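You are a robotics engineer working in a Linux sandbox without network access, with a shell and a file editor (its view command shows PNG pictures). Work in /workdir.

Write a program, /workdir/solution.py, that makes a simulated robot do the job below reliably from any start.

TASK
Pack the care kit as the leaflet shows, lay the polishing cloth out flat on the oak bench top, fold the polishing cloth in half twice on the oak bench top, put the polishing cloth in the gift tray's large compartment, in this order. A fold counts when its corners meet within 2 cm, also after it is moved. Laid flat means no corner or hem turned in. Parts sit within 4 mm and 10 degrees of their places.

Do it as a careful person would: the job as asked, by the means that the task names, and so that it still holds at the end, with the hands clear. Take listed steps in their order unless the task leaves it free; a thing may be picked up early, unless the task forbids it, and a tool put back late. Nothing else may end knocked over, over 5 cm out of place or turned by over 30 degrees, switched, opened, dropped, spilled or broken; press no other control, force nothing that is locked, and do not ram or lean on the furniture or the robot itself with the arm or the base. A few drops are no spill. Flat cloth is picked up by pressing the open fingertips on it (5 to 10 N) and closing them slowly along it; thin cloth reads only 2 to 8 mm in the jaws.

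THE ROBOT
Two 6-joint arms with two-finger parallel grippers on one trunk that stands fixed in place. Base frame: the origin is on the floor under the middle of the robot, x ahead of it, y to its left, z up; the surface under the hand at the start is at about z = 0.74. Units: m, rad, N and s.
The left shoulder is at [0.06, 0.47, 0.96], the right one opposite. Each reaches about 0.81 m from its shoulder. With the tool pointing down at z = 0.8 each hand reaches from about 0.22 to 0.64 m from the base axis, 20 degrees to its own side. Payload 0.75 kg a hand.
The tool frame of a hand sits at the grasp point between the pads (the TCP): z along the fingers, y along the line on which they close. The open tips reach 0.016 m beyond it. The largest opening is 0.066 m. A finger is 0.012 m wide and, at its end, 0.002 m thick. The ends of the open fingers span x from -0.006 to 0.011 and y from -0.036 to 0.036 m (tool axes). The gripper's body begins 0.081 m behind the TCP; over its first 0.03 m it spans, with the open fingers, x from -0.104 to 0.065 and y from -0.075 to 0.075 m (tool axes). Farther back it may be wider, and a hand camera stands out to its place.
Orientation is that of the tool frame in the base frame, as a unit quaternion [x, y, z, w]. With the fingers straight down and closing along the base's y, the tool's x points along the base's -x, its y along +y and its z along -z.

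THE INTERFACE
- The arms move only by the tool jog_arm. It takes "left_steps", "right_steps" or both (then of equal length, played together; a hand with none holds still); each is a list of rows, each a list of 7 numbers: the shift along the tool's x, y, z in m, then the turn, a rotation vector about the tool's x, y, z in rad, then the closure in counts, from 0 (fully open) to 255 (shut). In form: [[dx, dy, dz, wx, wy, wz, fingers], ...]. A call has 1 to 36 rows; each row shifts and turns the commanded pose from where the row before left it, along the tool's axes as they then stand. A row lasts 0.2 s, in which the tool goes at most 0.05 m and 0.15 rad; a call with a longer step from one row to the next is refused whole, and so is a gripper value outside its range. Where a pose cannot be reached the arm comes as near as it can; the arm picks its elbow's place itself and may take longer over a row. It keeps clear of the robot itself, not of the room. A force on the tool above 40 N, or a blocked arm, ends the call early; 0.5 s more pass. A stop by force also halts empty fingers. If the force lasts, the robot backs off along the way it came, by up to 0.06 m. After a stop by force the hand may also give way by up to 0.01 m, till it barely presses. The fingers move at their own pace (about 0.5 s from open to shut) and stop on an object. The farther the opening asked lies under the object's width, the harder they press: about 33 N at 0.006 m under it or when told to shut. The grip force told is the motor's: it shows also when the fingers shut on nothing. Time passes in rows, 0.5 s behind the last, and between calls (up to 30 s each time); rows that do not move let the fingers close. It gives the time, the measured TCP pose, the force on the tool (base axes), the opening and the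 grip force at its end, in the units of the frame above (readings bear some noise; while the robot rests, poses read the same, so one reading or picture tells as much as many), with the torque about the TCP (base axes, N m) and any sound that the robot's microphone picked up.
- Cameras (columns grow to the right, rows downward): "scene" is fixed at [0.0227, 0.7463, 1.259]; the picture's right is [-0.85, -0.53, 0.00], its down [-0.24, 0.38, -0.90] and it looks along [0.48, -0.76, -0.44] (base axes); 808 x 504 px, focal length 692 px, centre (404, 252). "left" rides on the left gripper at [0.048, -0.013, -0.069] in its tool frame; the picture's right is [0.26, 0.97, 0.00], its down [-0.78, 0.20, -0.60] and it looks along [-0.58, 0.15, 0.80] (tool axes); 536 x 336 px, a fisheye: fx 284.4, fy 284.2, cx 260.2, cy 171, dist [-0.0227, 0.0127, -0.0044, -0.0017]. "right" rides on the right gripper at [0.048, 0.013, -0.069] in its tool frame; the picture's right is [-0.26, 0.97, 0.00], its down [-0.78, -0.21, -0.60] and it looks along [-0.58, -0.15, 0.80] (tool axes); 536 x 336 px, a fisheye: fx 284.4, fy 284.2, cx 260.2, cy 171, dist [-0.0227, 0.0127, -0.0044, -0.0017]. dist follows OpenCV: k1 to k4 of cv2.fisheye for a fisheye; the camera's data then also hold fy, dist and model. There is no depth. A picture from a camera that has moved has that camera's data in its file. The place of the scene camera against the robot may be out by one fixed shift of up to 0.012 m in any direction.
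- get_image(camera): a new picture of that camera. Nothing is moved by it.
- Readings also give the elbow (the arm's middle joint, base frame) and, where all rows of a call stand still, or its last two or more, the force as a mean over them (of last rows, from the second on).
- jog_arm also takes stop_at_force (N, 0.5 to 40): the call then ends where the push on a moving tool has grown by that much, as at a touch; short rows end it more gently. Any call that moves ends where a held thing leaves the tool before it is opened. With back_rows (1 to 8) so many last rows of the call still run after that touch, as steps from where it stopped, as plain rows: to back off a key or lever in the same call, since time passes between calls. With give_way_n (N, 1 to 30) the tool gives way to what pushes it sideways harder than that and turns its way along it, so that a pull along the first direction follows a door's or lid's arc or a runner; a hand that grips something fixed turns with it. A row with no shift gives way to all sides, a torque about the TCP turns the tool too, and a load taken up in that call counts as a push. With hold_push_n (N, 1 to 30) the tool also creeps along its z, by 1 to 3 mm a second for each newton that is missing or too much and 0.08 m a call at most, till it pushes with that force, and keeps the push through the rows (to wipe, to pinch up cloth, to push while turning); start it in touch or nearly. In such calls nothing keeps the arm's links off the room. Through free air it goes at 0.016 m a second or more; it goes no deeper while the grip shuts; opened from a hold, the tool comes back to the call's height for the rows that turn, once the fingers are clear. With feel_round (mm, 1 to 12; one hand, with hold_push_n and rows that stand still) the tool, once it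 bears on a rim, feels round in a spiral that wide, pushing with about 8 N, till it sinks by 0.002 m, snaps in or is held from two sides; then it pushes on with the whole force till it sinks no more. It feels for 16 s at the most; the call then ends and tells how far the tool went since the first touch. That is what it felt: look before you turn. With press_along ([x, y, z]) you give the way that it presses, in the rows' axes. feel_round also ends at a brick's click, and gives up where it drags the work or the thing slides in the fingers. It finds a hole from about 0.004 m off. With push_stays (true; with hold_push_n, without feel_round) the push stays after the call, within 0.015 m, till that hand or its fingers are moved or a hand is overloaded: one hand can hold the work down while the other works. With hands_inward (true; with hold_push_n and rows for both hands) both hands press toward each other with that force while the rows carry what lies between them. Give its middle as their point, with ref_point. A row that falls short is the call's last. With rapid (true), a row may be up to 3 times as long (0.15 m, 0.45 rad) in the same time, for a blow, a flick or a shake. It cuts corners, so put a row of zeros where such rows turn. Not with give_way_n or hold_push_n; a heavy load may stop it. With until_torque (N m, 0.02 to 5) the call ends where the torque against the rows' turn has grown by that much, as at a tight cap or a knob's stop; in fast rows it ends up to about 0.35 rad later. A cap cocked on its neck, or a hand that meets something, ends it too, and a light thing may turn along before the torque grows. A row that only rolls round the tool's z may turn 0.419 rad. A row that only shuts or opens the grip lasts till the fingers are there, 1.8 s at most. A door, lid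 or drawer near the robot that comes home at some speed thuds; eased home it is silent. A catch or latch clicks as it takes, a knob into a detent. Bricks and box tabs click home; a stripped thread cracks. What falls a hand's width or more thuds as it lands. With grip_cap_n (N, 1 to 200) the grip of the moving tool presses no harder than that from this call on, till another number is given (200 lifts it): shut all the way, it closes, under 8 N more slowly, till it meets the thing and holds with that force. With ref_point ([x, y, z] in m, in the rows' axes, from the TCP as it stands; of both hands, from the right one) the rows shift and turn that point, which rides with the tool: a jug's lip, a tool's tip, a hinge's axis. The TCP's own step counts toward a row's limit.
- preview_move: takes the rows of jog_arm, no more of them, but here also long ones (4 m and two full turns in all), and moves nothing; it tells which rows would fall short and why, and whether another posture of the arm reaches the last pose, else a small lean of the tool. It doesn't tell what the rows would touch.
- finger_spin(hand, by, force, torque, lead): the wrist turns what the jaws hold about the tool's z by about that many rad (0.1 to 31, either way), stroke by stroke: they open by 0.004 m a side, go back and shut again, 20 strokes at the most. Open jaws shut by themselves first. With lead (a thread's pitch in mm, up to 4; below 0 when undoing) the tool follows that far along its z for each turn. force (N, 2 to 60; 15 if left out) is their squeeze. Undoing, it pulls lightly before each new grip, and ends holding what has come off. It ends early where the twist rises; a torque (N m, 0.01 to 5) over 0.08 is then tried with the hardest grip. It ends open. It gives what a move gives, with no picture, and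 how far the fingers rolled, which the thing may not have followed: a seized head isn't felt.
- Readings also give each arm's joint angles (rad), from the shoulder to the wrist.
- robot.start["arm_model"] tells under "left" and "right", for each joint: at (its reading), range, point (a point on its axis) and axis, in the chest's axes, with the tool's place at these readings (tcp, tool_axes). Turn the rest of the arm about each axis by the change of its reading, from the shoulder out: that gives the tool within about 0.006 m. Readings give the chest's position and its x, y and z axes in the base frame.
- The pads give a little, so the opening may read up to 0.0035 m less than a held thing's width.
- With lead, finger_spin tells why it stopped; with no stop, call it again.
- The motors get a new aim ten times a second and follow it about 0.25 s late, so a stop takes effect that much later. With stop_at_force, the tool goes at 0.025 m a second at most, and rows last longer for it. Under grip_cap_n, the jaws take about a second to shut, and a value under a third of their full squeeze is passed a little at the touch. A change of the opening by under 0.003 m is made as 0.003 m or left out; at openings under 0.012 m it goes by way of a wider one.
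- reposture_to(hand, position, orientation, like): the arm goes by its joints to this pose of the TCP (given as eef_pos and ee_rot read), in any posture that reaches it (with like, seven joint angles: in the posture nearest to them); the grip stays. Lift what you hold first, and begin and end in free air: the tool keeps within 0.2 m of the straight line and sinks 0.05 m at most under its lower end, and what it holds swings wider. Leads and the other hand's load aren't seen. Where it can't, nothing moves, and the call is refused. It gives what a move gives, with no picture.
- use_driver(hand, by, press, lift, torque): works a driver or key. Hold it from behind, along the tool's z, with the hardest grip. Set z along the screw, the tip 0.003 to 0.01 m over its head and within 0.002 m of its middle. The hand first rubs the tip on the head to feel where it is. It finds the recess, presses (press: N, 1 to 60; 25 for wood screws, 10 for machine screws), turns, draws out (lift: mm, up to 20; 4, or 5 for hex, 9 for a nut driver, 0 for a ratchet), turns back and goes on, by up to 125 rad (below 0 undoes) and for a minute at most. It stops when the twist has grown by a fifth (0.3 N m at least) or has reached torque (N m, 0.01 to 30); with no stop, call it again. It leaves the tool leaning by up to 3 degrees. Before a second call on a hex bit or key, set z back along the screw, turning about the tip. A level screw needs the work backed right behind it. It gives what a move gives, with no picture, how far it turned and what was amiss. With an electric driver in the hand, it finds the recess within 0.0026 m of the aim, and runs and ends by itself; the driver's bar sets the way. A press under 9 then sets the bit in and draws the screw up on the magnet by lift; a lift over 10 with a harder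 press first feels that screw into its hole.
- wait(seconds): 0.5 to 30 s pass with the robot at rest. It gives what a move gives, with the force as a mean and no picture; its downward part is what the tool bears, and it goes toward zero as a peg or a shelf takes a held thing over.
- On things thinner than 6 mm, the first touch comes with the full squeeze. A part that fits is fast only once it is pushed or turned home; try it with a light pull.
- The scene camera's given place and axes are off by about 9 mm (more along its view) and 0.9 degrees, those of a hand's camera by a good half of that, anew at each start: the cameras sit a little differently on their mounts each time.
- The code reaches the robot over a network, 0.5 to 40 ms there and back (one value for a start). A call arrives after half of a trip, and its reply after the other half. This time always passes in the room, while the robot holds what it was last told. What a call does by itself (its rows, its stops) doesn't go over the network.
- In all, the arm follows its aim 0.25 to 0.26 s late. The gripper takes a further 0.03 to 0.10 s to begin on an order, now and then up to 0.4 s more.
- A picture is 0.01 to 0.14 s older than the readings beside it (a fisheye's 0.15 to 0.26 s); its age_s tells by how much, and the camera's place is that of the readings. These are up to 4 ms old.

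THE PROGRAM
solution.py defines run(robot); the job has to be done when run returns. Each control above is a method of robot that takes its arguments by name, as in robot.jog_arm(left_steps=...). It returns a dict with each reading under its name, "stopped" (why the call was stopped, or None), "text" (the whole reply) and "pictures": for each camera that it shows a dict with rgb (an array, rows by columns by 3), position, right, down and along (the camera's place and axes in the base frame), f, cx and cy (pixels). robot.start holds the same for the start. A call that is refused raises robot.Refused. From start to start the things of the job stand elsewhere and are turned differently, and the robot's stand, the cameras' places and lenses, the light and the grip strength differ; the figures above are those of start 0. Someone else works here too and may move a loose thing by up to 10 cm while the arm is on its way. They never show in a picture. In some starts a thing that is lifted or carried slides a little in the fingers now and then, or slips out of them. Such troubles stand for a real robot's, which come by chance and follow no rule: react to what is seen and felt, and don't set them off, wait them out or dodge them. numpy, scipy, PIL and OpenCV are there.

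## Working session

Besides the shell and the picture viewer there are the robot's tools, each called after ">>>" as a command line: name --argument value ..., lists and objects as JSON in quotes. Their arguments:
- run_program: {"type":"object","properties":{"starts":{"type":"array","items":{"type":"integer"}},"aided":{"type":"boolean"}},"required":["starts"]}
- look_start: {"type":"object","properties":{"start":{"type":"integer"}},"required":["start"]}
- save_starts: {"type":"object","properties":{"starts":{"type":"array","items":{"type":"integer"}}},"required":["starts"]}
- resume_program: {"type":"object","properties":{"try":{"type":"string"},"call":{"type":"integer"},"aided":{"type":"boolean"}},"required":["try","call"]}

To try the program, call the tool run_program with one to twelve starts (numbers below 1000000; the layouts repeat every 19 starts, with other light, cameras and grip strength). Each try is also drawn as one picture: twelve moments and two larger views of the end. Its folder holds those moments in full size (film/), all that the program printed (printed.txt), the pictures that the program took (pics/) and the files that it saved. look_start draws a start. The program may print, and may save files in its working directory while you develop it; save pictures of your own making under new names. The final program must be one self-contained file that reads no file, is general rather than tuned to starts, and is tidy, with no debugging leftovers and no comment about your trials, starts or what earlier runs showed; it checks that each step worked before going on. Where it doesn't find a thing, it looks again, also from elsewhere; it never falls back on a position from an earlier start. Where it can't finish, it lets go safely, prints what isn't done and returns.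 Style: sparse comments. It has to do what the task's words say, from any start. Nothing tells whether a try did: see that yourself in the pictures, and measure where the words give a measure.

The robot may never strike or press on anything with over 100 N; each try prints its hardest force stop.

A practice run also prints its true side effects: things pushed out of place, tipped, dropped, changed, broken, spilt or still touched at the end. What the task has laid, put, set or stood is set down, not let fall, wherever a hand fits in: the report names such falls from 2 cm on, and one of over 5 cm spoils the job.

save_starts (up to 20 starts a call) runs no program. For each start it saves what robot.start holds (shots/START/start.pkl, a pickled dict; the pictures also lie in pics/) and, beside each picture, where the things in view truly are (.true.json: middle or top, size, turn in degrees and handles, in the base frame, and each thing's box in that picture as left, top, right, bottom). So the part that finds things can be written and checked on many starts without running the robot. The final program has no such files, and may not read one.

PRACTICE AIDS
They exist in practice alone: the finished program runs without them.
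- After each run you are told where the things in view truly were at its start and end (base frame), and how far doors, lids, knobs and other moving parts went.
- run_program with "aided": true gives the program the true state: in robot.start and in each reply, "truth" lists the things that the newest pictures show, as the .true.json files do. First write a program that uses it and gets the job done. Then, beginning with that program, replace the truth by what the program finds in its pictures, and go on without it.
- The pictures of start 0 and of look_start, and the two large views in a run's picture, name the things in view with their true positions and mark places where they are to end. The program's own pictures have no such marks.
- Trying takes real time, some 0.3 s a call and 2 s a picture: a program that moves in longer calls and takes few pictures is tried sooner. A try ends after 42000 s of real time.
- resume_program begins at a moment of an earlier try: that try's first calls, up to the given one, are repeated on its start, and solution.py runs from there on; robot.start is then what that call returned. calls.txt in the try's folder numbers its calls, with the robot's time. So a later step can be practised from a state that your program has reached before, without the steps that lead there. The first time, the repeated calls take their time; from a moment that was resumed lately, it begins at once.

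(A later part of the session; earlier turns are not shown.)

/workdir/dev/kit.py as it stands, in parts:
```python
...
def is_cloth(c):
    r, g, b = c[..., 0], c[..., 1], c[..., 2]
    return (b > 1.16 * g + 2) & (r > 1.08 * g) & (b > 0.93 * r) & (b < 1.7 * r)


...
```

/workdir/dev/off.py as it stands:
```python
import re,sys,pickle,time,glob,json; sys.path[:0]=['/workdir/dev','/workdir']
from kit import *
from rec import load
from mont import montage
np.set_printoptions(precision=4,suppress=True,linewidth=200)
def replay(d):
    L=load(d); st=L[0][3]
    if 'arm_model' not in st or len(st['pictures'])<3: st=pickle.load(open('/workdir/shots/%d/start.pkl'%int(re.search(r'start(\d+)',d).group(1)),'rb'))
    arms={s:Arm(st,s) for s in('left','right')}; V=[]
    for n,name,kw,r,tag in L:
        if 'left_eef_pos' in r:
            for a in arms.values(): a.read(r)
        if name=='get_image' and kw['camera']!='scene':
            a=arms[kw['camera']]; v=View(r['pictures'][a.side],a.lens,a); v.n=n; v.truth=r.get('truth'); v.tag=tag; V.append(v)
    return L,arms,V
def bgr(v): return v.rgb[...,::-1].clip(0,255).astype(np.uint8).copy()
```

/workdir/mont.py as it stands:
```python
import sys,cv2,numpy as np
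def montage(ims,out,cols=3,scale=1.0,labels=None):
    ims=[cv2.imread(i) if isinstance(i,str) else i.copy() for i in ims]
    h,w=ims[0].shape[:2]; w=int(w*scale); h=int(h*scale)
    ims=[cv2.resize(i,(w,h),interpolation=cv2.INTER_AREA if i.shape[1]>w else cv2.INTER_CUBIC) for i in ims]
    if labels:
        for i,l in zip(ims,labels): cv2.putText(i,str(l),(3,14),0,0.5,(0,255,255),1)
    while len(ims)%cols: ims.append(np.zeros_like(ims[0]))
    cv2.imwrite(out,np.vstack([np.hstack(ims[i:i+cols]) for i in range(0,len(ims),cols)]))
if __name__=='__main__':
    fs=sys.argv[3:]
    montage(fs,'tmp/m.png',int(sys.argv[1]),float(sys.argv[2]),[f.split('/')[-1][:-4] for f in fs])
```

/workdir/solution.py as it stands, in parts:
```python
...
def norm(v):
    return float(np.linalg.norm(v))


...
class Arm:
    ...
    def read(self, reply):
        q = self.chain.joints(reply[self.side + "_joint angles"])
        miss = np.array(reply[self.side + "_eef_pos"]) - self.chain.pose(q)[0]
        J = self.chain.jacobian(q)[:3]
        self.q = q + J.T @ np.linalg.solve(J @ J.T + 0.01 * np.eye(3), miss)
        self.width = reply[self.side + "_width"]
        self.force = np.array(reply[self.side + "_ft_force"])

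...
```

```bash
cd /workdir/dev; python3 - <<'EOF'
import numpy as np
D={1012:[[0.323,0.017,0.746],[0.33,0.016,0.754],[0.332,0.019,0.749],[0.331,0.016,0.747]],
1013:[[0.267,0.0,0.746],[0.268,0.0,0.753],[0.269,0.004,0.75],[0.274,0.0,0.748]],
1014:[[0.317,0.014,0.746],[0.32,0.016,0.755],[0.322,0.018,0.751],[0.32,0.014,0.749]],
1015:[[0.323,0.008,0.746],[0.323,0.012,0.752],[0.322,0.016,0.751],[0.33,0.007,0.748]],
1016:[[0.316,0.012,0.746],[0.319,0.016,0.754],[0.322,0.017,0.75],[0.322,0.013,0.748]],
1017:[[0.314,0.015,0.746],[0.312,0.021,0.755],[0.314,0.022,0.749],[0.317,0.017,0.748]],
1018:[[0.322,0.025,0.746],[0.329,0.024,0.753],[0.332,0.025,0.75],[0.329,0.026,0.749]],
1019:[[0.321,0.015,0.746],[0.321,0.017,0.756],[0.321,0.021,0.75],[0.328,0.014,0.747]],
1020:[[0.318,0.02,0.746],[0.322,0.023,0.754],[0.322,0.025,0.75],[0.324,0.017,0.748]],
1021:[[0.26,0.013,0.746],[0.272,0.012,0.756],[0.273,0.014,0.751],[0.267,0.014,0.748]],
1022:[[0.319,0.015,0.746],[0.33,-0.001,0.749],[0.329,0.016,0.753],[0.327,0.012,0.747]],
1023:[[0.321,0.021,0.746],[0.326,0.02,0.754],[0.327,0.021,0.749],[0.327,0.019,0.747]]}
for k,c in D.items():
    c=np.array(c)*1000; print(k,round(max(np.linalg.norm(a-b) for a in c for b in c),1),repr(open('/workdir/runs/224_start%d/printed.txt'%k).read()[:200]))
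EOF
cmp ../solution.py final_224.py && echo same; ls ../runs/224_start1022; head -5 ../runs/224_start1022/calls.txt; grep -i -c "left the tool\|stopped" ../runs/224_*/calls.txt; grep -i -h "left the tool\|stopped\|thud" ../runs/224_*/calls.txt | cut -c1-200 | head -20; cat up.py; ls ../runs/224_start1022/pics | wc -l
```

```text
1012 10.7 ''
1013 7.8 ''
1014 9.7 ''
1015 12.4 ''
1016 9.4 ''
1017 11.0 ''
1018 10.8 ''
1019 11.8 ''
1020 9.4 ''
1021 15.7 ''
1022 19.6 ''
1023 9.5 ''
same
calls.txt
film
film.png
pics
printed.txt
solution.py
1 1.8 s jog_arm
2 1.8 s get_image
3 1.9 s get_image
4 3.8 s jog_arm
5 3.8 s get_image
../runs/224_start1012/calls.txt:0
../runs/224_start1013/calls.txt:0
../runs/224_start1014/calls.txt:0
../runs/224_start1015/calls.txt:0
../runs/224_start1016/calls.txt:0
../runs/224_start1017/calls.txt:0
../runs/224_start1018/calls.txt:0
../runs/224_start1019/calls.txt:0
../runs/224_start1020/calls.txt:0
../runs/224_start1021/calls.txt:0
../runs/224_start1022/calls.txt:0
../runs/224_start1023/calls.txt:0
"""up.py cols scale RUN_start nums : montage of an unaided run's pictures"""
from off import *
import glob
ims=[];lab=[]
for spec in sys.argv[3:]:
    d,ns=spec.split(':')
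    for n in ns.split(','):
        f=glob.glob('/workdir/runs/%s/pics/%03d_*.png'%(d.replace('_','_start'),int(n)))[0]
        ims.append((255*(cv2.resize(cv2.imread(f),(536,336))/255)**.75).astype(np.uint8)); lab.append(d[-4:]+':'+n)
montage(ims,'/workdir/tmp/m.png',int(sys.argv[1]),float(sys.argv[2]),lab)
348
```

View /workdir/runs/224_start1022/film.png

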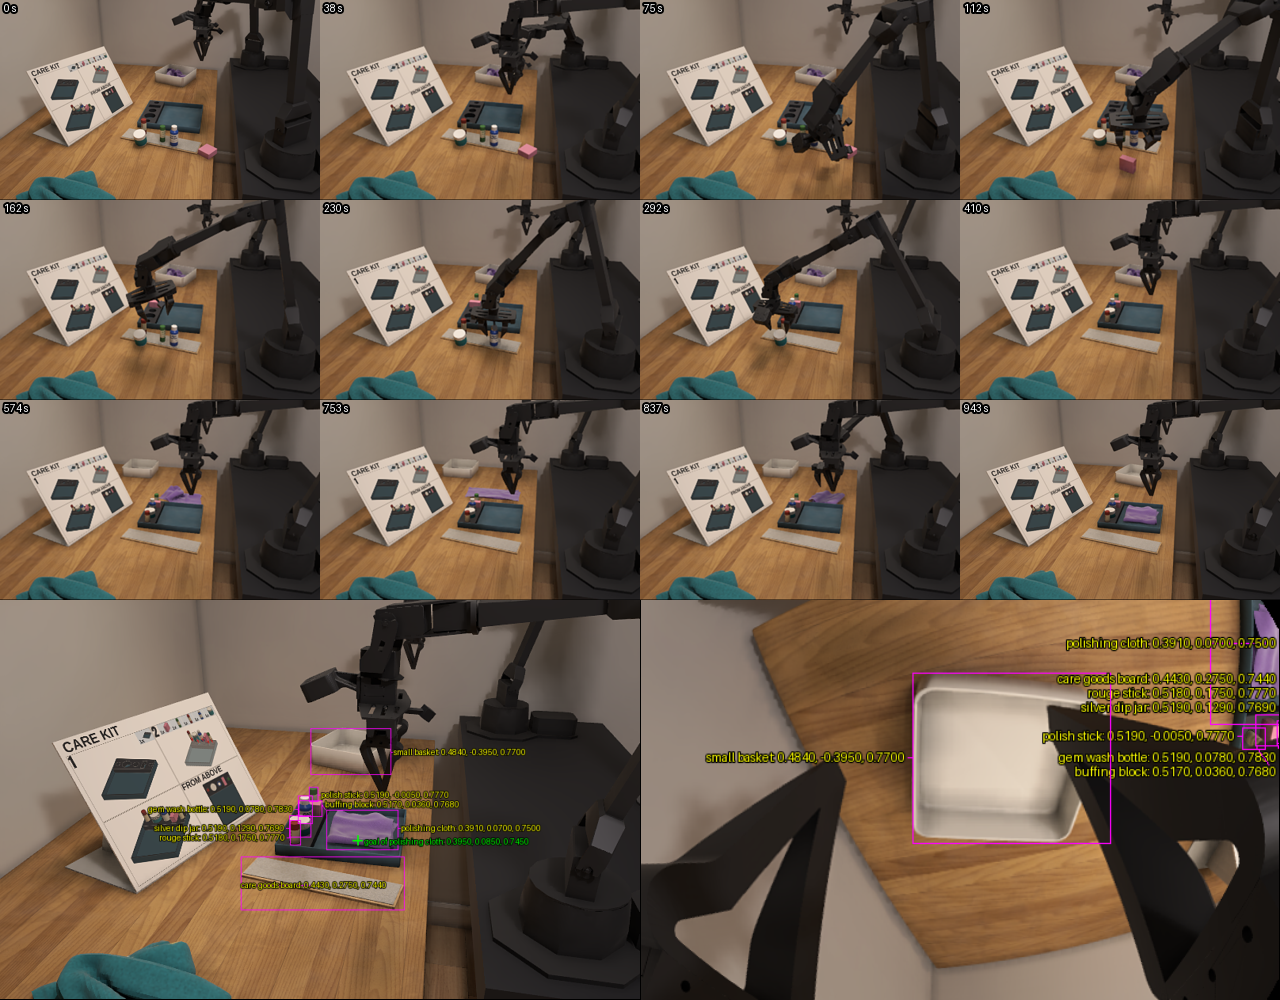

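```bash
cd /workdir/dev; python3 - <<'EOF'
from off import *
ims=[];lab=[]
for k in range(1012,1024):
    d='/workdir/runs/224_start%d'%k; F=sorted(glob.glob(d+'/pics/*.png')); F=[f for f in F if 'scene' not in f]
    sh=[is_cloth(cv2.imread(f)[::4,::4,::-1].astype(np.float32)).mean() for f in F]; cam=['left' in f.split('/')[-1] for f in F]
    L=[i for i in range(len(F)) if cam[i] and sh[i]>.03]
    G=[i for i in L if sh[i]>.16 and not any(cam[i-3:i]) and not cam[i+1] and sh[i+1]>.16]
    i=max(G or L,key=lambda i:sh[i]+sh[i+1]+sh[i-2])-2
    ims.append((255*(cv2.imread(F[i])/255)**.75).astype(np.uint8)); lab.append('%d %s'%(k,F[i].split('/')[-1][:3]))
montage(ims,'/workdir/tmp/m.png',4,.75,lab)
EOF
```

```text
(no output)
```

View /workdir/tmp/m.png

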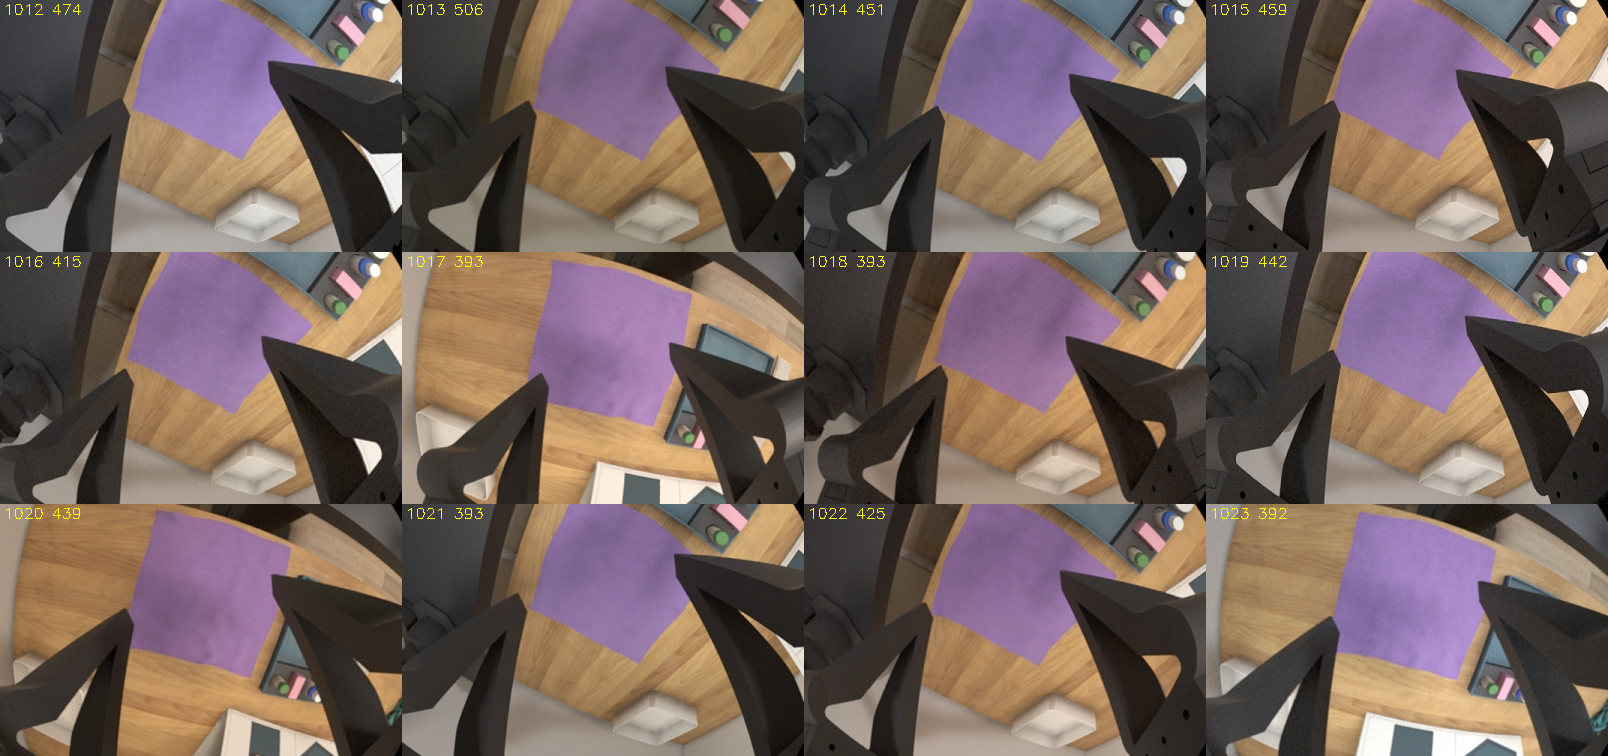

